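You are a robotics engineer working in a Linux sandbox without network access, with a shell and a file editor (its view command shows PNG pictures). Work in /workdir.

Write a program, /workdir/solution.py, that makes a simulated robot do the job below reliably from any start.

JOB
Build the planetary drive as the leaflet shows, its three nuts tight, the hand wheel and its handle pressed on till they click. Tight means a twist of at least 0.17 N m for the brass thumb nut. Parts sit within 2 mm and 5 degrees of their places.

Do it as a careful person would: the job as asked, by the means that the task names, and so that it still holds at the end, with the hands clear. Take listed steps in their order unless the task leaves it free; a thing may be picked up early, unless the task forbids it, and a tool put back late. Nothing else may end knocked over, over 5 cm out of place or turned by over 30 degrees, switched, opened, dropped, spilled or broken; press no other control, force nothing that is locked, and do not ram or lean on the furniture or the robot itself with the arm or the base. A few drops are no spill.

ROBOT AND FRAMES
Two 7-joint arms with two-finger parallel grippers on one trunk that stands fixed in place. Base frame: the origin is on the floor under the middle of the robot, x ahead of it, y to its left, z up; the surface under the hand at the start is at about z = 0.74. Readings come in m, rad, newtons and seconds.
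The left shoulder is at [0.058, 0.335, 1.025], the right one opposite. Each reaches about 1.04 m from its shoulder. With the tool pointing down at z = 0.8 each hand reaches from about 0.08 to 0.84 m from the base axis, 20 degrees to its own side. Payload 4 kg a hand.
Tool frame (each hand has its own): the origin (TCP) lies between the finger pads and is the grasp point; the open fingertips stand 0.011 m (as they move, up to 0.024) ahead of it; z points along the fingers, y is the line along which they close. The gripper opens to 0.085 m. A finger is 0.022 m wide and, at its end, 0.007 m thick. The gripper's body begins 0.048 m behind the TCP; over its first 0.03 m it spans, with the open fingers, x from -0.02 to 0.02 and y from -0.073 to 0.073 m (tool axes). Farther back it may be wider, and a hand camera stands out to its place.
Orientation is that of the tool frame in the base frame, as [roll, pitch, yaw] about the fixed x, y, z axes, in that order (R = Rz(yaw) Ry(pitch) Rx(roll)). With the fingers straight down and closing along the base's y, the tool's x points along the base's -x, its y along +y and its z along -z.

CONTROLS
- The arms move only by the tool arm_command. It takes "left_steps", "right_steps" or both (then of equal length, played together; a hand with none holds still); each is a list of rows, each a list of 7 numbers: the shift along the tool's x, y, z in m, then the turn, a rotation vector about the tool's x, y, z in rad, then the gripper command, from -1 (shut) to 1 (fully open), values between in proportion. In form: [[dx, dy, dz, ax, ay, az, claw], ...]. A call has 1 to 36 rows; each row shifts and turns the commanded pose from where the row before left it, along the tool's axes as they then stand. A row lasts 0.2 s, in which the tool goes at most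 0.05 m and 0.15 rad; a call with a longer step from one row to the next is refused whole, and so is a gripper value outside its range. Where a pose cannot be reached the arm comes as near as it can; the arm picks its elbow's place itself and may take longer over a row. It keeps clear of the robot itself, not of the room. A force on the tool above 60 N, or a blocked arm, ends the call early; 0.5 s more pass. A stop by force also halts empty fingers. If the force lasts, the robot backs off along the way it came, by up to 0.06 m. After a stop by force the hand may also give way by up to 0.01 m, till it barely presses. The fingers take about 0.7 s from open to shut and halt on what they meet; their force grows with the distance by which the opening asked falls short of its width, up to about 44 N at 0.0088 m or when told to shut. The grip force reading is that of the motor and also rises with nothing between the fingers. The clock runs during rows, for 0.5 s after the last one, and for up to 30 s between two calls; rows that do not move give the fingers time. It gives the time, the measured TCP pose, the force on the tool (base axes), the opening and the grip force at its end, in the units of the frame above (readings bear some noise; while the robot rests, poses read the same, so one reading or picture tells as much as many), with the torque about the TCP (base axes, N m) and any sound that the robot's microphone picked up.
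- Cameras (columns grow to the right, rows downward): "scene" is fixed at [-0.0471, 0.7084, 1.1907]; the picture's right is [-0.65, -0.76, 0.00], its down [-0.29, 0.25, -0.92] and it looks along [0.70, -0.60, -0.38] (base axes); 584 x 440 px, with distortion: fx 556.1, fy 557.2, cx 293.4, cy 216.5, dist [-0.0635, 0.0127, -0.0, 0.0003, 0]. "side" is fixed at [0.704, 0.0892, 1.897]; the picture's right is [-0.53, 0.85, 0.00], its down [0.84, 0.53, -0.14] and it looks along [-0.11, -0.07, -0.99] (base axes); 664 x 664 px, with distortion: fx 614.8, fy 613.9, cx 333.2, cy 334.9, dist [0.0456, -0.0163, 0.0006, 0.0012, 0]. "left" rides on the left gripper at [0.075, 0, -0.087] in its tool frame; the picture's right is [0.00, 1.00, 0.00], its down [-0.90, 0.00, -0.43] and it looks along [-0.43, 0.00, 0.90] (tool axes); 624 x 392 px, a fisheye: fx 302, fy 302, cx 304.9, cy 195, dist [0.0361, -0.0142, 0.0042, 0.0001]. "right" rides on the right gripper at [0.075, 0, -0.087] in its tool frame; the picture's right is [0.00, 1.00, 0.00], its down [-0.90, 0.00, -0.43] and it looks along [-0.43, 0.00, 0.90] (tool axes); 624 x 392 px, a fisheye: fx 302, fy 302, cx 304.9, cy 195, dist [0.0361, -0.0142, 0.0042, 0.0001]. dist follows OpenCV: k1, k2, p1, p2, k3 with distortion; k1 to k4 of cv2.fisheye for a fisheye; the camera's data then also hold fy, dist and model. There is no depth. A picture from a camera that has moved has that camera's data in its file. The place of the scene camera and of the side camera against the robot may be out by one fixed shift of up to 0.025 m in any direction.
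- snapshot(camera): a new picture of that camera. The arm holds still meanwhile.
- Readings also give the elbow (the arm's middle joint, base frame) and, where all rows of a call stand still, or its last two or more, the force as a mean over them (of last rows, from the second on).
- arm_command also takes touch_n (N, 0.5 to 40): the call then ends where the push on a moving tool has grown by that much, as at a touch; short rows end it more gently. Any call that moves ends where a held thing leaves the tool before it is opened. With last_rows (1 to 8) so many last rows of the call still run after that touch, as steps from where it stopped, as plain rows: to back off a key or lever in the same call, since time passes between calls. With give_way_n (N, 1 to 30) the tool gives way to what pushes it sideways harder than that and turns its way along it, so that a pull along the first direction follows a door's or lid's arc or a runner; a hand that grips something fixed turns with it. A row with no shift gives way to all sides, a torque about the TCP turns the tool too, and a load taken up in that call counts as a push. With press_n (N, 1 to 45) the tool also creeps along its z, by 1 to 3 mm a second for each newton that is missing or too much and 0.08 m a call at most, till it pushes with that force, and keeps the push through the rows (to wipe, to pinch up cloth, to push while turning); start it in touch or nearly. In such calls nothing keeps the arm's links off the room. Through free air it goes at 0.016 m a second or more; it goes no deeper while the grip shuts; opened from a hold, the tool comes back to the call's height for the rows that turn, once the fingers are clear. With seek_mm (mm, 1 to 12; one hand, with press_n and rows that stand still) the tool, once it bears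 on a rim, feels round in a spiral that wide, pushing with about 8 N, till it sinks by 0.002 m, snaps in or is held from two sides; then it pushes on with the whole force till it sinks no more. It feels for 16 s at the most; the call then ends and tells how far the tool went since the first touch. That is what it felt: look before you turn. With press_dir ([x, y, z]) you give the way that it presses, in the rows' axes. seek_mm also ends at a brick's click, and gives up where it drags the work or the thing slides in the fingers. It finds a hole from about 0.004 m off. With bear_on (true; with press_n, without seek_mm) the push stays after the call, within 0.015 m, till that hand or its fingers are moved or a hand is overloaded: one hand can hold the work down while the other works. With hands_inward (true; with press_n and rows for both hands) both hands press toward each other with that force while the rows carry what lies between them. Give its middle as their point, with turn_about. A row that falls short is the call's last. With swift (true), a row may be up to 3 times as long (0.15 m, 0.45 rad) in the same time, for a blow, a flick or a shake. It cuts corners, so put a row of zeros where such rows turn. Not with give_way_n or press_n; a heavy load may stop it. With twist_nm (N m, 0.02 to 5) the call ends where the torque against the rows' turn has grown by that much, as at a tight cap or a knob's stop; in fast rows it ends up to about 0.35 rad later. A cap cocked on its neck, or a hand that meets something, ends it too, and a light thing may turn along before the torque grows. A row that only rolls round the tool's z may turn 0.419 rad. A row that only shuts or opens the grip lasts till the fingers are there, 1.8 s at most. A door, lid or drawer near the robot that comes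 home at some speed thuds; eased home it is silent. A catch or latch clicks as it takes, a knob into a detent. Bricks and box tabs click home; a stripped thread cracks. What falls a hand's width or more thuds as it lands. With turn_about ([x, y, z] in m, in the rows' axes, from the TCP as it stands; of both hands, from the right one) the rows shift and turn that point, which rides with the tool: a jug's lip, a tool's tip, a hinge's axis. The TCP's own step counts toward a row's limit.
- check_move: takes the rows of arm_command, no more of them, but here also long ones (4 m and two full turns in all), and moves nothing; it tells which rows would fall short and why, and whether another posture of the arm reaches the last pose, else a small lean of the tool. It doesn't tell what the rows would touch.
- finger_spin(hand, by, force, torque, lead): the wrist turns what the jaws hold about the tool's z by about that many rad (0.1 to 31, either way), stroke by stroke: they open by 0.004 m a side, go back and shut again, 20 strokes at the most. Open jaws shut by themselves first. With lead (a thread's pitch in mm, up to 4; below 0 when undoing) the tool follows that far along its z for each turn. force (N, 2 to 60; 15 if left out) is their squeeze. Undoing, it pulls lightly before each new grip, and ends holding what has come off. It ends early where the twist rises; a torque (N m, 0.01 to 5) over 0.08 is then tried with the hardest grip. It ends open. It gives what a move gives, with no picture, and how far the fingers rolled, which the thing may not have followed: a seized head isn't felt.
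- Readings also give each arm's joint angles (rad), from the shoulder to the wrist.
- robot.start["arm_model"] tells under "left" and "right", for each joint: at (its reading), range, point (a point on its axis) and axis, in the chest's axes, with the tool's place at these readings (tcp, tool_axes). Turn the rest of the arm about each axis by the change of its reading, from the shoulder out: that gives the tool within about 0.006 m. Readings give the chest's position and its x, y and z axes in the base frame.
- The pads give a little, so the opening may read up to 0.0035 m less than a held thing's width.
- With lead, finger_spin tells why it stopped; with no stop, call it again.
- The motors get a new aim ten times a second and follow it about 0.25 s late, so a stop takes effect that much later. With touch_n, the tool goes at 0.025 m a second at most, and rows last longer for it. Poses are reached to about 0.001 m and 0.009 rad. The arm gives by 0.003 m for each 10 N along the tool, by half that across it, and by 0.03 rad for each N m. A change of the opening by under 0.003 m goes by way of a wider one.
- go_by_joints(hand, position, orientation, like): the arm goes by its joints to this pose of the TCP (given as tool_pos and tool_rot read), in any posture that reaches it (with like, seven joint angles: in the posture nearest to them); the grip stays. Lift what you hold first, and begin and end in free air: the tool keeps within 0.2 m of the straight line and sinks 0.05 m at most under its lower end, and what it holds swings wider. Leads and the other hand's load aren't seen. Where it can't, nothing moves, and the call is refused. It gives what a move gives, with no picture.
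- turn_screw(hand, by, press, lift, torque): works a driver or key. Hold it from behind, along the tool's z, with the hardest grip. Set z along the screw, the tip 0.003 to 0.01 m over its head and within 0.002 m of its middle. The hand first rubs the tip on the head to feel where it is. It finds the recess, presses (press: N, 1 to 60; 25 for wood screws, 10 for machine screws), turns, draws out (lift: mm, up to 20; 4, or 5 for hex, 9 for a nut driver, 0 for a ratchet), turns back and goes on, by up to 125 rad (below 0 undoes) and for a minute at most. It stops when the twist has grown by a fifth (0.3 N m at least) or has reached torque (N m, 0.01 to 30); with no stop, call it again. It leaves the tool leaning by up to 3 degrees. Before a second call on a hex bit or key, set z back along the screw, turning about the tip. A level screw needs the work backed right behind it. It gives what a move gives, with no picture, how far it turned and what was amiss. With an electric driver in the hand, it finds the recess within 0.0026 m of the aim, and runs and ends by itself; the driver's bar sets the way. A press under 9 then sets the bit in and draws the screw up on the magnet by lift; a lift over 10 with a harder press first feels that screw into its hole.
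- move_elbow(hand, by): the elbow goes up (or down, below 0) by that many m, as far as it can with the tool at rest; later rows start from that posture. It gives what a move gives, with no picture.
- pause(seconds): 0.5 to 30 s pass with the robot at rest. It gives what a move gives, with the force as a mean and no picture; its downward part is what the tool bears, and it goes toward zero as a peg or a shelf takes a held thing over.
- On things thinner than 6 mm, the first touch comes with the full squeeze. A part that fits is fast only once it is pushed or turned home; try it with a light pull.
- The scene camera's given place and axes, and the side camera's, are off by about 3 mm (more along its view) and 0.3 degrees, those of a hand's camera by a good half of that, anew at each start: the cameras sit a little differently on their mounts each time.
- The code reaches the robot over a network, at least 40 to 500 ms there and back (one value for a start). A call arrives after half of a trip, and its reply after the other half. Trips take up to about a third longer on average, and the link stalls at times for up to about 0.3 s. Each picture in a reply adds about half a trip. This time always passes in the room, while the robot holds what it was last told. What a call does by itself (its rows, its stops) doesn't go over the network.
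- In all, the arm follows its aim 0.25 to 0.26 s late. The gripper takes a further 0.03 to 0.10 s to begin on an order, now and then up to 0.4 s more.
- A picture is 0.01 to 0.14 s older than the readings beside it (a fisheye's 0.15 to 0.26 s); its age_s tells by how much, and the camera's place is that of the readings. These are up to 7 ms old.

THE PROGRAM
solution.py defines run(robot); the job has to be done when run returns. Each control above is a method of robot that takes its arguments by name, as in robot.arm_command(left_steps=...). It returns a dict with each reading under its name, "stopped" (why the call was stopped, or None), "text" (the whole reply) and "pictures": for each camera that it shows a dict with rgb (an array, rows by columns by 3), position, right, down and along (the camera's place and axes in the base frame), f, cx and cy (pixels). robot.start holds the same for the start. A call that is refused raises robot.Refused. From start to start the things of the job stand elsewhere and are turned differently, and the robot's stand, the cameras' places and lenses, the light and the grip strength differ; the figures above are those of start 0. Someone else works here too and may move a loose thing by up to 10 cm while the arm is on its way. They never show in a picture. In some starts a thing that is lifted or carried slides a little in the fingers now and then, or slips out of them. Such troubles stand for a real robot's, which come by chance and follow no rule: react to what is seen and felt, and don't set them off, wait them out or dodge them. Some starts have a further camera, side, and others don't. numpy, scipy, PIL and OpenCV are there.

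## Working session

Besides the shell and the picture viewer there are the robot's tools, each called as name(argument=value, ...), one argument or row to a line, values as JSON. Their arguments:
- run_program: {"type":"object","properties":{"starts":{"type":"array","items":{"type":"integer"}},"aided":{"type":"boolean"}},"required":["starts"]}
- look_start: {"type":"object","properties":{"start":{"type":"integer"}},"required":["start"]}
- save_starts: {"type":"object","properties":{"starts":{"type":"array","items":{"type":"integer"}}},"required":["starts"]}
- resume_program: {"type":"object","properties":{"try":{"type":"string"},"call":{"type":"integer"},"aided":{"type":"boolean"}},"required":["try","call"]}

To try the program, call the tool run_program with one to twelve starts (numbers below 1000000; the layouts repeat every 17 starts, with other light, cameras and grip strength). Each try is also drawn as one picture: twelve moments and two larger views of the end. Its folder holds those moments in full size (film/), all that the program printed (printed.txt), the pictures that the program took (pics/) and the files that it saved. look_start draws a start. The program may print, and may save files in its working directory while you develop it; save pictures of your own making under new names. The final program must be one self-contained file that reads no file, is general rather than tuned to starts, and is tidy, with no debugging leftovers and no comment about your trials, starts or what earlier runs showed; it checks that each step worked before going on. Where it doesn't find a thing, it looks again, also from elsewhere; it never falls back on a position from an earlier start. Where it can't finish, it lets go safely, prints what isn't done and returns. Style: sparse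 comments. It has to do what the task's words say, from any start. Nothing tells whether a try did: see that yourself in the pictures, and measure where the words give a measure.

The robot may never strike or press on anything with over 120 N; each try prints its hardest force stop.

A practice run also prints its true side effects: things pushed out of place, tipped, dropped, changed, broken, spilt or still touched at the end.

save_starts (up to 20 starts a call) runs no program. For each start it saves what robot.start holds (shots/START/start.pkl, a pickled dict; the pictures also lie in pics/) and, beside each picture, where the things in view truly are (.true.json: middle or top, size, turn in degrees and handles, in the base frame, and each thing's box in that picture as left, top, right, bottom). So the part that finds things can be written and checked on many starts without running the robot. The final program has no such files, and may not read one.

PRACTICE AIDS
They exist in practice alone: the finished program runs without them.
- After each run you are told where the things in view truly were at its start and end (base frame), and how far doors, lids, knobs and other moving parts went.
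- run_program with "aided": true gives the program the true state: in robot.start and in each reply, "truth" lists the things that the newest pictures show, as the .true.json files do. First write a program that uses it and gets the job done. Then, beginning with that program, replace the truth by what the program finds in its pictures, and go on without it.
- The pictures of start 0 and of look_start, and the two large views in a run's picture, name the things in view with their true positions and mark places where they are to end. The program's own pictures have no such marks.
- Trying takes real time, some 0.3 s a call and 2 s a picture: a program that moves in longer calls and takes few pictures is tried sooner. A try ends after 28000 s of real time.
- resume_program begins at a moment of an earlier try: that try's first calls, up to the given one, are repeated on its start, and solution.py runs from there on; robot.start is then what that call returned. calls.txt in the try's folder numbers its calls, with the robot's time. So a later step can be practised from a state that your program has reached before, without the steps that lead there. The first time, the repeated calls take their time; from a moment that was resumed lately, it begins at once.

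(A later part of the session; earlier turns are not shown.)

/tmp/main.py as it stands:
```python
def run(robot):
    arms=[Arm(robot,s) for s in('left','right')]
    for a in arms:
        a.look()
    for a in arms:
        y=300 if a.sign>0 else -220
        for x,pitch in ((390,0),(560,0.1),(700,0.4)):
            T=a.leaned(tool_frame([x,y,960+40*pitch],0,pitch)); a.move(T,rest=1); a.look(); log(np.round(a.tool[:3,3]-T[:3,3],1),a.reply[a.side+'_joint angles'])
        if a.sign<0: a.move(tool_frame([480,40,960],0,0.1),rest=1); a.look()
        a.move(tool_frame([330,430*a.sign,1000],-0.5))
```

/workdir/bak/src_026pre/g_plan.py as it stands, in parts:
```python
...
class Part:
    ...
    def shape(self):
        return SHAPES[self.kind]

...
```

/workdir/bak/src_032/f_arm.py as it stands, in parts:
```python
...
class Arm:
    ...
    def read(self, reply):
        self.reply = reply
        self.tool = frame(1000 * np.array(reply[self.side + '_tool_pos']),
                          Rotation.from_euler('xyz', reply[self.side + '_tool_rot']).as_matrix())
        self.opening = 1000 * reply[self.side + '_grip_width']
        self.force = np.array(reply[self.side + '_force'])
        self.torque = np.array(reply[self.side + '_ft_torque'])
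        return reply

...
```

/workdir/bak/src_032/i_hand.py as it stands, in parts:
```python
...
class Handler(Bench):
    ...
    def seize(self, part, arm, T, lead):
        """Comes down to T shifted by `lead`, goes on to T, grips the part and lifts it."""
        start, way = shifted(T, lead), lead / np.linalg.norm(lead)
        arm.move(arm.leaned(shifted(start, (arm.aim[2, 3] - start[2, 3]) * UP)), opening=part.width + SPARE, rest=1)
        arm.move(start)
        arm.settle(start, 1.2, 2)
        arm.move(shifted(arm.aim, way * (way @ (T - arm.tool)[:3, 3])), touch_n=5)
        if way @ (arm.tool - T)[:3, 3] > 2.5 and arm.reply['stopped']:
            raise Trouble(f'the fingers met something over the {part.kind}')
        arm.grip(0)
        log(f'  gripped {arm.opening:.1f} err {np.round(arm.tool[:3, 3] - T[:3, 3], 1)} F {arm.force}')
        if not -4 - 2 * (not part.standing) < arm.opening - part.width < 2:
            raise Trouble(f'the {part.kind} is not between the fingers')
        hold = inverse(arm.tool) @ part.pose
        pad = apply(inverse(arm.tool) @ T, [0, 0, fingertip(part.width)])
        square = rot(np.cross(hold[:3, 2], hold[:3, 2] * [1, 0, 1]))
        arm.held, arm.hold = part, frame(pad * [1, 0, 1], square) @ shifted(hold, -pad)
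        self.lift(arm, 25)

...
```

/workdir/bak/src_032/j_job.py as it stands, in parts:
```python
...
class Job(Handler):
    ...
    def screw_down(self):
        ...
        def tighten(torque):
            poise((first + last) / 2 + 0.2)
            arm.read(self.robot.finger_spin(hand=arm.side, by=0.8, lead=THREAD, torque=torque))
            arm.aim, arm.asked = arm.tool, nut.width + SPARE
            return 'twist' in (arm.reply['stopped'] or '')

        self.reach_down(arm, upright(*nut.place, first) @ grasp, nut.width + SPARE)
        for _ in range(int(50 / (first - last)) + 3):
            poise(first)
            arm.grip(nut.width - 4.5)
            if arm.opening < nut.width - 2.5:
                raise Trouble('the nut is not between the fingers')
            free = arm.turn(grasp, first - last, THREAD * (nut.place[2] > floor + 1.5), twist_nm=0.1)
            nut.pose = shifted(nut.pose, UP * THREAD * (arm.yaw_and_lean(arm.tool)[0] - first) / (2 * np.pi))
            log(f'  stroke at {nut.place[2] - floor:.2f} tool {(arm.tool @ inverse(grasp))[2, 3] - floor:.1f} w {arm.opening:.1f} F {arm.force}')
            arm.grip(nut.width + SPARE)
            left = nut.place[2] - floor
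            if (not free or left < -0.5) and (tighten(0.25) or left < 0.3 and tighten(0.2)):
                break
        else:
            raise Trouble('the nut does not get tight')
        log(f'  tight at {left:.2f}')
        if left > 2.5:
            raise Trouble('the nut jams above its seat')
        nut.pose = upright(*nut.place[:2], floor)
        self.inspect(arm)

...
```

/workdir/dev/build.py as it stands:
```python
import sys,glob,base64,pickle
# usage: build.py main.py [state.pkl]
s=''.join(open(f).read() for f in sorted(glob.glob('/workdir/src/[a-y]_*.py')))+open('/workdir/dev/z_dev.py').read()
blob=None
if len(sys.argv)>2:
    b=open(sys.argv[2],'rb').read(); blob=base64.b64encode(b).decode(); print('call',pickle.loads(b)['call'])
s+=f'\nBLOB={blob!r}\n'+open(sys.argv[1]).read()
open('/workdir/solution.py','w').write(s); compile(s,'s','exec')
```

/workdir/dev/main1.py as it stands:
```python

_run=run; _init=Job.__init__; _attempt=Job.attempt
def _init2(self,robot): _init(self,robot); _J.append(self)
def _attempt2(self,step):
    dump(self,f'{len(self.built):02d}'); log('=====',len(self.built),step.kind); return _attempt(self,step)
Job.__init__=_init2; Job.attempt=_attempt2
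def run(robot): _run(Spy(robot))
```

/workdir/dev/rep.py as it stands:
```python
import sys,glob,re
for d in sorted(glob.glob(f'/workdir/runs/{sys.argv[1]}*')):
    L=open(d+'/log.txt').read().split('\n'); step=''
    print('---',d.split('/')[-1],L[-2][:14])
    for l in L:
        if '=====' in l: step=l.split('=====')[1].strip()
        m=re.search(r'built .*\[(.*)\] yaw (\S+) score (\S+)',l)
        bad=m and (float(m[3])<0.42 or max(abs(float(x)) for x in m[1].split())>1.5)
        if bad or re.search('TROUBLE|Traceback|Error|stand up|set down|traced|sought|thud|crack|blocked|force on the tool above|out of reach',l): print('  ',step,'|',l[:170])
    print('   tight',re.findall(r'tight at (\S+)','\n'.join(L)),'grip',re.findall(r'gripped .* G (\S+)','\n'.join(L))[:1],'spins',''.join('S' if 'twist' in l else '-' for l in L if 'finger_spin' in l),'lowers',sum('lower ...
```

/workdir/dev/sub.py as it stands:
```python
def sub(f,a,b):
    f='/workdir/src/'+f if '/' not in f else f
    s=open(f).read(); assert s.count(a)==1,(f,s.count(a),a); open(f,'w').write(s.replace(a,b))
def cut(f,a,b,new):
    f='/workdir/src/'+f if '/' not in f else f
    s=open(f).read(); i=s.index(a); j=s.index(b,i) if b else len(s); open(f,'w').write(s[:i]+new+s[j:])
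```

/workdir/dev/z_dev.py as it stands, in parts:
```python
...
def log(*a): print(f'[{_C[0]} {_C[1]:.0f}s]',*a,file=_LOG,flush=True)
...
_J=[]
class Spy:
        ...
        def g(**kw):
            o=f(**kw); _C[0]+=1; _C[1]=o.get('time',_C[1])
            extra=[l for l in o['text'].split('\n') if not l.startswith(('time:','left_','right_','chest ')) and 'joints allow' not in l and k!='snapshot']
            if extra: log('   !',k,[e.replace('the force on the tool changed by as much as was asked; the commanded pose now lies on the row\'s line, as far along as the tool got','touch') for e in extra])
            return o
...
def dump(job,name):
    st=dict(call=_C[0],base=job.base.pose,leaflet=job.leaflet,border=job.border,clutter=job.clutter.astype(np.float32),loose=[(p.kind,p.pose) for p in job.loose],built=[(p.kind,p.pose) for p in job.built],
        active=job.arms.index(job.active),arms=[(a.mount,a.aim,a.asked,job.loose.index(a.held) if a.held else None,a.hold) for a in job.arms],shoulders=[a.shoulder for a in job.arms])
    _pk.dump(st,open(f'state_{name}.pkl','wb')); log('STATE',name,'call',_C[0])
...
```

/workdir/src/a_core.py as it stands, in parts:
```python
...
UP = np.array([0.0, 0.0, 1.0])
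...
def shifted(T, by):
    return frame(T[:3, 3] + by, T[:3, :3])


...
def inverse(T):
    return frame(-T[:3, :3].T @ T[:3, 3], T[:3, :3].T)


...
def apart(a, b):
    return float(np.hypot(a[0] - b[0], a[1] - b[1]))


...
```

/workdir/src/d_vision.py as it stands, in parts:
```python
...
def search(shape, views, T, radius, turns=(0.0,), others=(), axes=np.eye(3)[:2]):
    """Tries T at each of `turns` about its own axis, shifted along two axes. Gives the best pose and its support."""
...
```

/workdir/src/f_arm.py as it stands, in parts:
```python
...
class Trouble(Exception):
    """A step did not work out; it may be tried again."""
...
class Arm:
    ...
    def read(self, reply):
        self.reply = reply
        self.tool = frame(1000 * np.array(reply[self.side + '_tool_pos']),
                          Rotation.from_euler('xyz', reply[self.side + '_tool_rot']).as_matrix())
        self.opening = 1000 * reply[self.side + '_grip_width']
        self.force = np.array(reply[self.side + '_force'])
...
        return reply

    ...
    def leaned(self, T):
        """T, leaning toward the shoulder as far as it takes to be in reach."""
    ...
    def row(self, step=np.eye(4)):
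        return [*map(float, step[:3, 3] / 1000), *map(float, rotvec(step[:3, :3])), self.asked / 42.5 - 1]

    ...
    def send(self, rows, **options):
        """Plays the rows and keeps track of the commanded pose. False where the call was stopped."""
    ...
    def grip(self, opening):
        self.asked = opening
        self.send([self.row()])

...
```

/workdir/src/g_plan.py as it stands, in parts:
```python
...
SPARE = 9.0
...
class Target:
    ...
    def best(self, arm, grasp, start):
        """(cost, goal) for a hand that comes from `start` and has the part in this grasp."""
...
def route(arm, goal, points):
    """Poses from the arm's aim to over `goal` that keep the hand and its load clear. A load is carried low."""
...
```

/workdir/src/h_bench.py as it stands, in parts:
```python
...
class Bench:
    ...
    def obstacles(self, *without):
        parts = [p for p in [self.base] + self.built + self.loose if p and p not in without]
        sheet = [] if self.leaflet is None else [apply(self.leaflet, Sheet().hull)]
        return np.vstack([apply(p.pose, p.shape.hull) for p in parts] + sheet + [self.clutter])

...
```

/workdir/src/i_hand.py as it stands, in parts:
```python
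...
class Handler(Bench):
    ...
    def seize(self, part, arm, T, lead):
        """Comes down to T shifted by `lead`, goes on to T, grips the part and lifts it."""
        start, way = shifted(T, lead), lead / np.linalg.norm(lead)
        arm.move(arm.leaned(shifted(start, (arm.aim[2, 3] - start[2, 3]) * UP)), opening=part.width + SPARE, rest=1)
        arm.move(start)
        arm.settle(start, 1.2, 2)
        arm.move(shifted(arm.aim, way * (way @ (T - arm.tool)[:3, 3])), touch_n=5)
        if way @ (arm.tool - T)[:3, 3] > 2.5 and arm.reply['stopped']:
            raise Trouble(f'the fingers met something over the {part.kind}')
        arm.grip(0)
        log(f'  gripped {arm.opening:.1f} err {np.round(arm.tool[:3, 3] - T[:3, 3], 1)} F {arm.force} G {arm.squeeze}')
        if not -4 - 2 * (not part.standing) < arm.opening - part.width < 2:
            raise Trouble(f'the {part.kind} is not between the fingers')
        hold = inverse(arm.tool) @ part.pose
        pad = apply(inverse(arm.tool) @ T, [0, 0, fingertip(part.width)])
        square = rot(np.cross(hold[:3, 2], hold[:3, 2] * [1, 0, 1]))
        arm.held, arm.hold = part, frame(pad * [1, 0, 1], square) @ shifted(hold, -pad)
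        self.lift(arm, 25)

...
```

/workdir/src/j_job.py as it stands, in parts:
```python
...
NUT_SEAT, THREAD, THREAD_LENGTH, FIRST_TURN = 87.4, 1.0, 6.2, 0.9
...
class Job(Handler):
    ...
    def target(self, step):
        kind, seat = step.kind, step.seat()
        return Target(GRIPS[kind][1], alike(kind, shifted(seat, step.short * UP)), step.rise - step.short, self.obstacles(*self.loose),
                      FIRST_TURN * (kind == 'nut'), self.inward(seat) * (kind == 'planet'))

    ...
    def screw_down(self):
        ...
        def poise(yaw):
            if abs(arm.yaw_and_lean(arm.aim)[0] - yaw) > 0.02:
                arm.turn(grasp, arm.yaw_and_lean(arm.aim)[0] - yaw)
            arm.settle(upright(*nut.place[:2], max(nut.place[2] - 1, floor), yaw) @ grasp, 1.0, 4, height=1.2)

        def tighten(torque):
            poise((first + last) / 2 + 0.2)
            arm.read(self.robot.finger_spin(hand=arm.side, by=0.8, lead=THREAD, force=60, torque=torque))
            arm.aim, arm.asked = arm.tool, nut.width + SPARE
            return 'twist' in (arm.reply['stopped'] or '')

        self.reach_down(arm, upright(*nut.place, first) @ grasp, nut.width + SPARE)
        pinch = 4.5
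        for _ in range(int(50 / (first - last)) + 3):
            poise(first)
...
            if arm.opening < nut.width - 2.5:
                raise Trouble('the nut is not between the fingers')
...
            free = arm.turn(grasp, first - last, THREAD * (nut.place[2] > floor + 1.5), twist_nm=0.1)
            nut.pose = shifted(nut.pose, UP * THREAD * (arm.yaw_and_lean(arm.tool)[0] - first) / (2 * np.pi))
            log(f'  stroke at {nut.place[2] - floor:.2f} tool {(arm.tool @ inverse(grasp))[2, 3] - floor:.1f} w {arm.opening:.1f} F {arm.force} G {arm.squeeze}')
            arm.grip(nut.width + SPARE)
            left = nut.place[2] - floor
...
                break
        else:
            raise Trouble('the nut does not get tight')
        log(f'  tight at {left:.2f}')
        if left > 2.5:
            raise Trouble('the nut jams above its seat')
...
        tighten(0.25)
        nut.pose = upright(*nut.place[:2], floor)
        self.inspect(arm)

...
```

```bash
cd /workdir; python - <<'E'
import sys; sys.path.insert(0,'dev')
from sub import *
sub('f_arm.py',"""        self.torque = np.array(reply[self.side + '_ft_torque'])
""","""        self.squeeze = reply[self.side + '_grip_force']
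""")
sub('j_job.py',"lead=THREAD, torque=torque))","lead=THREAD, force=60, torque=torque))")
sub('j_job.py',"""        for _ in range(int(50 / (first - last)) + 3):
            poise(first)
            arm.grip(nut.width - 4.5)
            if arm.opening < nut.width - 2.5:
                raise Trouble('the nut is not between the fingers')
""","""        pinch = 4.5
        for _ in range(int(50 / (first - last)) + 3):
            poise(first)
            arm.grip(nut.width - pinch)
            if arm.opening < nut.width - 2.5:
                raise Trouble('the nut is not between the fingers')
            pinch = np.clip(pinch * 19 / max(arm.squeeze, 1), 4.5, 12)
""")
sub('j_job.py',"""w {arm.opening:.1f} F {arm.force}')
            arm.grip(nut.width + SPARE)""","""w {arm.opening:.1f} F {arm.force} G {arm.squeeze}')
            arm.grip(nut.width + SPARE)""")
sub('j_job.py',"""            if (not free or left < -0.5) and (tighten(0.25) or left < 0.3 and tighten(0.2)):
                break
""","""            if (not free or left < -0.5) and tighten(0.18):
                break
""")
sub('j_job.py',"""            raise Trouble('the nut jams above its seat')
""","""            raise Trouble('the nut jams above its seat')
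        # For a margin; a weak grip slips before it gets there.
        tighten(0.25)
""")
sub('i_hand.py',"""err {np.round(arm.tool[:3, 3] - T[:3, 3], 1)} F {arm.force}')""","""err {np.round(arm.tool[:3, 3] - T[:3, 3], 1)} F {arm.force} G {arm.squeeze}')""")
s=open('dev/rep.py').read().replace("'lowers',","'grip',re.findall(r'gripped .* G (\\S+)','\\n'.join(L))[:1],'spins',''.join('S' if 'twist' in l else '-' for l in L if 'finger_spin' in l),'lowers',")
open('dev/rep.py','w').write(s)
E
grep -n "\.torque\|\.force" src/*.py | grep -v "log(" ; python dev/build.py dev/main1.py
```

```text
src/f_arm.py:56:        self.force = np.array(reply[self.side + '_force'])
```

```bash
cd /workdir; cat dev/main3.py | head -60; python - <<'E'
import sys; sys.path.insert(0,'dev')
from sub import *
sub('f_arm.py',"""        self.force = np.array(reply[self.side + '_force'])
""","")
open('dev/z_dev.py','a').write('''
Arm.force=property(lambda s:np.array(s.reply[s.side+'_force']))
''')
E
python - <<'E'
import re,glob
for d in sorted(glob.glob('/workdir/runs/0[23]*')):
    try: L=open(d+'/log.txt').read().split('\n')
    except: continue
    for i,l in enumerate(L):
        if 'left the tool' in l and '! arm' in l:
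            pk=[x for x in L[:i] if '] pick' in x or 'stand up' in x][-1]; g=[x for x in L[:i] if 'gripped' in x][-1]
            tr=[x for x in L[i:] if 'traced' in x or 'TRUTH' in x][:1]
            print(d[-12:],pk.split('] ',1)[1][:42],g.split(']')[0],l.split(']')[0],re.search(r'row \d+',l)[0],tr and tr[0].split('score')[-1][:45])
E
```

```text
NAMES={'bearing':'ball bearing','ring':'ring gear','planet':'planet gear','sun':'sun gear','bridge':'bearing bridge','nut':'brass thumb nut'}
def run(robot):
    robot=Spy(robot)
    job=Job(robot); _J.append(job)
    rng=np.random.default_rng(int(abs(job.arms[0].tool[0,3])*1000)%1000)
    samples=[]
    try:
        job.survey(); steps=job.steps(); nb=int(rng.choice([4,9,13]))
        for i,step in enumerate(steps[:nb]):
            log('=====',i,step.kind); job.attempt(step)
        for part in [job.loose[i] for i in rng.permutation(len(job.loose))]:
            try:
                spot=job.base.place+polar(rng.choice([30,70,130,170,200]),np.pi+rng.uniform(-1.5,1.5))
                high=rng.choice([20,35,60,110])
                tg=Target(part.width,alike('nut',upright(*spot[:2],TABLE+high))[::2],20,np.zeros((1,3)))
                cost,ch=best_grasp(job.arm_costs(),part,STEEP[:6],job.obstacles(part),lambda a,H:tg.best(a,H,part.pose@H)[0])
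                if ch is None: continue
                job.pick(part,*ch); arm=ch[0]
                goal=tg.best(arm,inverse(arm.hold),arm.aim)[1]
                path=route(arm,goal@inverse(arm.hold),job.obstacles(part)); rows=arm.rows(path,150)
                if len(rows)>8: arm.send(rows[:-8]); rows=rows[-8:]
                for r in rows[-2:]: r[6]=(part.width+14)/42.5-1
                arm.asked=part.width+14; arm.send(rows); z=(arm.tool@arm.hold)[2,3]-TABLE
                job.loose.remove(part); arm.held=None
                centre=np.array([*(arm.tool@arm.hold)[:2,3],TABLE])
                job.lift(arm,40)
                ns=[]; truth={}
                def see(place,w,pitch=0.0):
                    job.travel(arm,arm.facing(place,w,pitch),opening=85); rep=robot.snapshot(camera=arm.side); ns.append(arm.view(rep).n)
                    for t in rep['truth']: truth[tuple(t['centre'])]=t
                for w in (0.1,1.5,2.9,4.3): see(centre+[0,0,170],w)
                known=[apply(p.pose,[0,0,p.shape.height/2]) for p in job.loose+job.built if p.kind==part.kind]+[s['c'] for s in samples if s['kind']==part.kind and s['c'] is not None]
                name=NAMES.get(part.kind,part.kind)
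                new=[t for c,t in truth.items() if name in t['name'] and all(np.linalg.norm(1000*np.array(c)-k)>14 for k in known)]
                c=1000*np.array(new[0]['centre']) if new else None
                log('DROP',part.kind,'from',round(z),'at',np.round(centre[:2]-job.base.place[:2]),'->',new and {k:v for k,v in new[0].items() if k not in('box','boxes')},'' if c is None else f'moved {apart(c,centre):.0f}')
                if c is not None:
                    for w in (4.4,2.3,0.2): see(np.array([c[0],c[1],max(c[2]+85,TABLE+135*(apart(c,job.base.place)<140))]),w,0.0)
                    job.clutter=np.vstack([job.clutter,c+part.shape.radius*np.array([[a,b,0.8] for a in(-.7,0,.7) for b in(-.7,0,.7)])])
                samples.append(dict(kind=part.kind,views=ns,c=c,truth=new and new[0],centre=centre,z=z)); _pk.dump(samples,open('samples.pkl','wb'))
            except Trouble as t:
                log('TROUBLE',t); job.active.held=None; job.active.grip(85); job.lift(job.active,40)
        print('done')
    except Exception:
        log(_tb.format_exc()); print(_tb.format_exc()[-300:])
/024_start43 pick bearing right [ 603. -252.  740.] yaw [38 79s [40 83s row 7 []
/025_start52 pick bearing right [ 310. -272.  740.] yaw [38 71s [40 76s row 17 []
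/025_start52 pick bridge left [801. 362. 740.] yaw 2.4  [305 424s [307 428s row 9 []
/026_start64 stand up handle right [374.  88. 748.] til [280 472s [286 482s row 2  0.51 at [338.5   1.1 759.5] tilt 108
028_start105 pick bridge left [883. 281. 740.] yaw 3.02 [308 429s [310 431s row 2  0.53 at [879.1 281.5 741. ] tilt 1
029_start113 pick ring left [681. 298. 740.] yaw 1.76 l [168 281s [170 284s row 8  0.63 at [670.7 262.7 740.1] tilt 0
029_start113 pick handle right [ 650. -297.  740.] yaw  [569 1065s [571 1070s row 13  0.47 at [630.2 -70.1 746.9] tilt 83
032_start108 pick planet right [ 712. -200.  740.] yaw  [223 336s [225 339s row 8  0.60 at [ 697.6 -152.   741.1] tilt 0
032_start108 pick sun right [742. -57. 740.] yaw -2.71  [338 500s [340 504s row 9  0.51 at [703.6   1.4 740.5] tilt 0
032_start108 pick bridge left [761. 495. 740.] yaw 4.89 [383 576s [385 578s row 1  0.63 at [762.2 490.  740.7] tilt 0
032_start108 pick nut left [380. -84. 740.] yaw 2.09 le [569 952s [571 955s row 3  0.60 at [ 360.  -130.5  755.3] tilt 179
032_start108 pick nut left [454. 140. 740.] yaw 4.25 le [654 1089s [656 1092s row 9  0.58 at [511.9 164.  740.7] tilt 1
032_start114 pick ring left [543. 224. 740.] yaw 1.5 le [168 260s [170 262s row 2  0.60 at [539.8 225.8 740.6] tilt 0
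```

```bash
cd /workdir; cat > dev/main7.py <<'E'
exec_main=None
_bring=Job.bring; _seen=set(); _rng=[None]
def _bring2(self,arm,target):
    rng=_rng[0]; k=len(self.built); part=arm.held
    if k not in _seen and rng.random()<PROB:
        _seen.add(k)
        goal = target.best(arm, shifted(inverse(arm.hold), 1.5 * UP), arm.aim)[1]
        if goal is not None:
            T=arm.leaned(shifted(goal, UP * (target.rise + 10)) @ inverse(arm.hold))
            path=route(arm,T,self.obstacles(part)); R=rng.uniform(apart(goal[:3,3],self.base.place),75+0.7*part.shape.radius)
            n=next((i for i,P in enumerate(path) if apart((P@arm.hold)[:3,3],self.base.place)<R),len(path)-1)
            rows=arm.rows(path[:n+1],150)
            if len(rows)>8: arm.send(rows[:-8]); rows=rows[-8:]
            rows[-1][6]=(part.width+10)/42.5-1
            arm.asked=part.width+10; arm.send(rows+[arm.row()]*3)
            log('DROP',part.kind,np.round((arm.tool@arm.hold)[:3,3]-self.base.place))
            self.loose.remove(part); arm.held=None
            raise Trouble('provoked')
    _seen.add(k)
    return _bring(self,arm,target)
Job.bring=_bring2
_run=run; _init=Job.__init__; _attempt=Job.attempt
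def _init2(self,robot):
    _init(self,robot); _J.append(self); _rng[0]=np.random.default_rng(int(abs(self.arms[0].tool[0,3])*1000)%1000+SEED)
def _attempt2(self,step):
    dump(self,f'{len(self.built):02d}'); log('=====',len(self.built),step.kind); return _attempt(self,step)
Job.__init__=_init2; Job.attempt=_attempt2
def print(*a,file=None,**k):
    import builtins
    if file or str(a[0]).startswith(('Stopped','The drive')): builtins.print(*(a if file else [a[0][:90]]),file=file,**k)
def run(robot): _run(Spy(robot))
PROB,SEED=0.35,0
E
python dev/build.py dev/main7.py; sed -i "s/re.search('TROUBLE|/re.search('DROP|TROUBLE|/" dev/rep.py
```

```text
(no output)
```

run_program(
  starts=[119,120,122,123,124,126],
  aided=true,
)

```text
start 119: the program ran to its end; ended at 2330 s after 1211 calls; force stops 0; side effects: none; picture: runs/036_start119/film.png
truly, at the start (base frame, m): ball bearing middle [0.509, -0.032, 0.744], turned 148.0 degrees; ball bearing middle [0.714, -0.407, 0.744], turned -123.0 degrees; pulley carrier middle [0.524, 0.461, 0.758], turned 170.0 degrees; sun carrier middle [0.763, -0.18, 0.761], turned 162.0 degrees; ring gear middle [0.53, 0.215, 0.752], turned -14.0 degrees; planet gear middle [0.553, -0.172, 0.749], turned 59.0 degrees; planet gear middle [0.497, 0.077, 0.749], turned 150.0 degrees; planet gear middle [0.507, -0.287, 0.749], turned 26.0 degrees; ring gear middle [0.726, 0.253, 0.752], turned -69.0 degrees; planet gear middle [0.559, 0.098, 0.749], turned -92.0 degrees; planet gear middle [0.794, 0.051, 0.749], turned 85.0 degrees; planet gear middle [0.568, -0.364, 0.749], turned -60.0 degrees; sun gear middle [0.636, -0.25, 0.765], turned -54.0 degrees; bearing bridge middle [0.66, 0.44, 0.746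], turned 94.0 degrees; brass thumb nut middle [0.93, -0.317, 0.747], turned 84.0 degrees; brass thumb nut middle [0.84, -0.241, 0.747], turned -47.0 degrees
truly, at the end (base frame, m): ball bearing middle [0.665, 0.04, 0.753], turned 164.0 degrees; ball bearing middle [0.665, 0.041, 0.827], turned -14.0 degrees; pulley carrier middle [0.668, 0.047, 0.769], turned 152.0 degrees; sun carrier middle [0.668, 0.047, 0.791], turned 150.0 degrees; ring gear middle [0.661, 0.047, 0.808], turned 30.0 degrees; planet gear middle [0.681, 0.014, 0.779], turned 45.0 degrees; planet gear middle [0.679, 0.067, 0.779], turned 15.0 degrees; planet gear middle [0.68, 0.066, 0.804], turned 46.0 degrees; ring gear middle [0.674, 0.04, 0.783], turned -90.0 degrees; planet gear middle [0.635, 0.04, 0.779], turned -136.0 degrees; planet gear middle [0.68, 0.014, 0.804], turned 139.0 degrees; planet gear middle [0.635, 0.04, 0.804], turned -103.0 degrees; sun gear middle [0.664, 0.04, 0.82], turned -91.0 degrees; bearing bridge middle [0.657, 0.054, 0.827], turned 30.0 degrees; brass thumb nut middle [0.634, -0.013, 0.835], turned 62.0 degrees; brass thumb nut middle [0.634, 0.094, 0.835], turned -39.0 degrees
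The drive is built.

start 120: the program ran to its end; ended at 1711 s after 987 calls; force stops 0; side effects: none; picture: runs/036_start120/film.png
truly, at the start (base frame, m): ball bearing middle [0.734, -0.114, 0.744], turned -53.0 degrees; ball bearing middle [0.309, -0.272, 0.744], turned -156.0 degrees; pulley carrier middle [0.513, 0.395, 0.758], turned 99.0 degrees; sun carrier middle [0.714, 0.002, 0.761], turned -137.0 degrees; ring gear middle [0.516, 0.198, 0.752], turned 117.0 degrees; planet gear middle [0.8, -0.314, 0.749], turned -35.0 degrees; planet gear middle [0.797, -0.073, 0.749], turned 168.0 degrees; planet gear middle [0.569, -0.217, 0.749], turned -111.0 degrees; ring gear middle [0.729, 0.186, 0.752], turned -102.0 degrees; planet gear middle [0.48, -0.019, 0.749], turned 116.0 degrees; planet gear middle [0.503, -0.163, 0.749], turned 71.0 degrees; planet gear middle [0.706, -0.393, 0.749], turned 117.0 degrees; sun gear middle [0.679, -0.144, 0.765], turned 158.0 degrees; bearing bridge middle [0.816, 0.367, 0.746], turned -72.0 degrees; brass thumb nut middle [0.375, -0.273, 0.747], turned 55.0 degrees; brass thumb nut middle [0.917, -0.311, 0.747], turned 64.0 degrees
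truly, at the end (base frame, m): ball bearing middle [0.615, -0.01, 0.827], turned -55.0 degrees; ball bearing middle [0.615, -0.01, 0.753], turned -153.0 degrees; pulley carrier middle [0.619, -0.016, 0.769], turned 30.0 degrees; sun carrier middle [0.608, -0.009, 0.791], turned -91.0 degrees; ring gear middle [0.61, -0.017, 0.783], turned 150.0 degrees; planet gear middle [0.585, -0.009, 0.804], turned 51.0 degrees; planet gear middle [0.629, -0.036, 0.804], turned -162.0 degrees; planet gear middle [0.63, -0.035, 0.779], turned -163.0 degrees; ring gear middle [0.611, -0.003, 0.808], turned 30.0 degrees; planet gear middle [0.585, -0.009, 0.779], turned -133.0 degrees; planet gear middle [0.63, 0.017, 0.779], turned 77.0 degrees; planet gear middle [0.631, 0.016, 0.804], turned 138.0 degrees; sun gear middle [0.615, -0.01, 0.82], turned 175.0 degrees; bearing bridge middle [0.63, -0.01, 0.827], turned -90.0 degrees; brass thumb nut middle [0.584, 0.044, 0.835], turned 120.0 degrees; brass thumb nut middle [0.584, -0.064, 0.835], turned 46.0 degrees
The drive is built.

start 122: the program ran to its end; ended at 342 s after 163 calls; force stops 0; side effects: none; picture: runs/036_start122/film.png
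truly, at the start (base frame, m): ball bearing middle [0.488, -0.233, 0.744], turned -73.0 degrees; ball bearing middle [0.691, -0.114, 0.744], turned -151.0 degrees; pulley carrier middle [0.469, 0.44, 0.758], turned -80.0 degrees; sun carrier middle [0.454, -0.147, 0.761], turned 131.0 degrees; ring gear middle [0.472, 0.241, 0.752], turned 171.0 degrees; planet gear middle [0.724, 0.037, 0.749], turned -167.0 degrees; planet gear middle [0.491, 0.02, 0.749], turned -65.0 degrees; planet gear middle [0.375, -0.3, 0.749], turned -173.0 degrees; ring gear middle [0.65, 0.177, 0.752], turned -20.0 degrees; planet gear middle [0.649, -0.295, 0.749], turned 13.0 degrees; planet gear middle [0.466, -0.331, 0.749], turned -174.0 degrees; planet gear middle [0.59, -0.374, 0.749], turned -106.0 degrees; sun gear middle [0.711, -0.188, 0.765], turned -26.0 degrees; bearing bridge middle [0.892, 0.294, 0.746], turned -37.0 degrees; brass thumb nut middle [0.571, -0.32, 0.747], turned 46.0 degrees; brass thumb nut middle [0.706, -0.306, 0.747], turned -36.0 degrees
truly, at the end (base frame, m): ball bearing middle [0.668, 0.112, 0.75], turned -49.0 degrees; ball bearing middle [0.691, -0.114, 0.744], turned -151.0 degrees; pulley carrier middle [0.469, 0.44, 0.758], turned -80.0 degrees; sun carrier middle [0.454, -0.147, 0.761], turned 131.0 degrees; ring gear middle [0.472, 0.241, 0.752], turned 171.0 degrees; planet gear middle [0.724, 0.037, 0.749], turned -167.0 degrees; planet gear middle [0.491, 0.02, 0.749], turned -65.0 degrees; planet gear middle [0.375, -0.3, 0.749], turned -173.0 degrees; ring gear middle [0.65, 0.177, 0.752], turned -20.0 degrees; planet gear middle [0.649, -0.295, 0.749], turned 13.0 degrees; planet gear middle [0.466, -0.331, 0.749], turned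 -174.0 degrees; planet gear middle [0.59, -0.374, 0.749], turned -106.0 degrees; sun gear middle [0.711, -0.188, 0.765], turned -26.0 degrees; bearing bridge middle [0.892, 0.294, 0.746], turned -37.0 degrees; brass thumb nut middle [0.571, -0.32, 0.747], turned 46.0 degrees; brass thumb nut middle [0.706, -0.306, 0.747], turned -36.0 degrees
Stopped: the bearing could not be fitted. Not done: bearing, pulley carrier, ring, planet,

start 123: the program ran to its end; ended at 1064 s after 412 calls; force stops 0; side effects: none; picture: runs/036_start123/film.png
truly, at the start (base frame, m): ball bearing middle [0.362, -0.08, 0.744], turned -177.0 degrees; ball bearing middle [0.411, -0.202, 0.744], turned 69.0 degrees; pulley carrier middle [0.47, 0.373, 0.758], turned 141.0 degrees; sun carrier middle [0.682, -0.037, 0.761], turned 88.0 degrees; ring gear middle [0.463, 0.222, 0.752], turned -42.0 degrees; planet gear middle [0.588, -0.078, 0.749], turned -110.0 degrees; planet gear middle [0.733, 0.14, 0.749], turned -113.0 degrees; planet gear middle [0.606, -0.233, 0.749], turned -71.0 degrees; ring gear middle [0.669, 0.295, 0.752], turned -95.0 degrees; planet gear middle [0.428, 0.06, 0.749], turned 149.0 degrees; planet gear middle [0.6, -0.015, 0.749], turned -72.0 degrees; planet gear middle [0.759, -0.131, 0.749], turned -164.0 degrees; sun gear middle [0.587, -0.171, 0.765], turned 177.0 degrees; bearing bridge middle [0.689, 0.461, 0.746], turned -170.0 degrees; brass thumb nut middle [0.673, -0.149, 0.747], turned -166.0 degrees; brass thumb nut middle [0.474, -0.357, 0.747], turned 169.0 degrees
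truly, at the end (base frame, m): ball bearing middle [0.615, 0.091, 0.753], turned -176.0 degrees; ball bearing middle [0.411, -0.202, 0.744], turned 69.0 degrees; pulley carrier middle [0.6, 0.06, 0.778], turned -172.0 degrees; sun carrier middle [0.682, -0.037, 0.761], turned 88.0 degrees; ring gear middle [0.463, 0.222, 0.752], turned -42.0 degrees; planet gear middle [0.588, -0.078, 0.749], turned -110.0 degrees; planet gear middle [0.733, 0.14, 0.749], turned -113.0 degrees; planet gear middle [0.606, -0.233, 0.749], turned -71.0 degrees; ring gear middle [0.669, 0.295, 0.752], turned -95.0 degrees; planet gear middle [0.428, 0.06, 0.749], turned 149.0 degrees; planet gear middle [0.6, -0.015, 0.749], turned -72.0 degrees; planet gear middle [0.759, -0.131, 0.749], turned -164.0 degrees; sun gear middle [0.587, -0.171, 0.765], turned 177.0 degrees; bearing bridge middle [0.689, 0.461, 0.746], turned -170.0 degrees; brass thumb nut middle [0.673, -0.149, 0.747], turned -166.0 degrees; brass thumb nut middle [0.474, -0.357, 0.747], turned 169.0 degrees
Stopped: the pulley carrier could not be fitted. Not done: pulley carrier, ring, planet, p

start 124: the program ran to its end; ended at 594 s after 331 calls; force stops 0; side effects: none; picture: runs/036_start124/film.png
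truly, at the start (base frame, m): ball bearing middle [0.568, -0.121, 0.744], turned -93.0 degrees; ball bearing middle [0.412, -0.041, 0.744], turned -52.0 degrees; pulley carrier middle [0.407, 0.164, 0.758], turned 31.0 degrees; sun carrier middle [0.423, -0.257, 0.761], turned -152.0 degrees; ring gear middle [0.757, 0.361, 0.752], turned -1.0 degrees; planet gear middle [0.557, 0.158, 0.749], turned 178.0 degrees; planet gear middle [0.499, 0.069, 0.749], turned 104.0 degrees; planet gear middle [0.594, -0.397, 0.749], turned 25.0 degrees; ring gear middle [0.727, 0.162, 0.752], turned 82.0 degrees; planet gear middle [0.736, -0.045, 0.749], turned -28.0 degrees; planet gear middle [0.476, -0.096, 0.749], turned 134.0 degrees; planet gear middle [0.738, -0.166, 0.749], turned -59.0 degrees; sun gear middle [0.59, -0.314, 0.765], turned 14.0 degrees; bearing bridge middle [0.574, 0.34, 0.746], turned 33.0 degrees; brass thumb nut middle [0.792, -0.096, 0.747], turned 75.0 degrees; brass thumb nut middle [0.717, -0.307, 0.747], turned 78.0 degrees
truly, at the end (base frame, m): ball bearing middle [0.414, 0.041, 0.744], turned -103.0 degrees; ball bearing middle [0.615, -0.01, 0.753], turned -54.0 degrees; pulley carrier middle [0.618, -0.017, 0.769], turned 28.0 degrees; sun carrier middle [0.423, -0.257, 0.761], turned -152.0 degrees; ring gear middle [0.757, 0.361, 0.752], turned -1.0 degrees; planet gear middle [0.598, 0.015, 0.767], turned -164.0 degrees; planet gear middle [0.499, 0.069, 0.749], turned 104.0 degrees; planet gear middle [0.594, -0.397, 0.749], turned 25.0 degrees; ring gear middle [0.61, -0.002, 0.783], turned 30.0 degrees; planet gear middle [0.736, -0.045, 0.749], turned -28.0 degrees; planet gear middle [0.631, 0.014, 0.779], turned 118.0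 degrees; planet gear middle [0.738, -0.166, 0.749], turned -59.0 degrees; sun gear middle [0.59, -0.314, 0.765], turned 14.0 degrees; bearing bridge middle [0.574, 0.34, 0.746], turned 33.0 degrees; brass thumb nut middle [0.792, -0.096, 0.747], turned 75.0 degrees; brass thumb nut middle [0.717, -0.307, 0.747], turned 78.0 degrees
Stopped: the planet could not be fitted. Not done: planet, planet, sun carrier, ring, plan

start 126: the program ran to its end; ended at 829 s after 364 calls; force stops 0; side effects: none; picture: runs/036_start126/film.png
truly, at the start (base frame, m): ball bearing middle [0.586, -0.053, 0.744], turned 90.0 degrees; ball bearing middle [0.931, -0.174, 0.744], turned 14.0 degrees; pulley carrier middle [0.614, 0.471, 0.758], turned -165.0 degrees; sun carrier middle [0.482, 0.052, 0.761], turned 18.0 degrees; ring gear middle [0.529, 0.228, 0.752], turned 128.0 degrees; planet gear middle [0.725, 0.121, 0.749], turned 170.0 degrees; planet gear middle [0.673, -0.066, 0.749], turned 172.0 degrees; planet gear middle [0.601, -0.181, 0.749], turned -67.0 degrees; ring gear middle [0.701, 0.292, 0.752], turned -91.0 degrees; planet gear middle [0.532, -0.153, 0.749], turned 7.0 degrees; planet gear middle [0.853, -0.344, 0.749], turned 31.0 degrees; planet gear middle [0.673, -0.004, 0.749], turned 15.0 degrees; sun gear middle [0.549, -0.314, 0.765], turned 66.0 degrees; bearing bridge middle [0.797, 0.449, 0.746], turned 159.0 degrees; brass thumb nut middle [0.72, 0.069, 0.747], turned -115.0 degrees; brass thumb nut middle [0.74, 0.02, 0.747], turned -170.0 degrees
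truly, at the end (base frame, m): ball bearing middle [0.615, 0.091, 0.753], turned 89.0 degrees; ball bearing middle [0.931, -0.174, 0.744], turned 14.0 degrees; pulley carrier middle [0.636, 0.067, 0.771], turned 145.0 degrees; sun carrier middle [0.482, 0.052, 0.761], turned 18.0 degrees; ring gear middle [0.611, 0.083, 0.783], turned 150.0 degrees; planet gear middle [0.495, 0.181, 0.749], turned -160.0 degrees; planet gear middle [0.673, -0.066, 0.749], turned 172.0 degrees; planet gear middle [0.601, -0.181, 0.749], turned -67.0 degrees; ring gear middle [0.359, 0.153, 0.752], turned -156.0 degrees; planet gear middle [0.639, 0.114, 0.757], turned -7.0 degrees; planet gear middle [0.853, -0.344, 0.749], turned 31.0 degrees; planet gear middle [0.579, 0.086, 0.757], turned 15.0 degrees; sun gear middle [0.549, -0.314, 0.765], turned 66.0 degrees; bearing bridge middle [0.797, 0.449, 0.746], turned 159.0 degrees; brass thumb nut middle [0.72, 0.069, 0.747], turned -115.0 degrees; brass thumb nut middle [0.74, 0.02, 0.747], turned -170.0 degrees
Stopped: the planet could not be fitted. Not done: planet, planet, sun carrier, ring, plan
```

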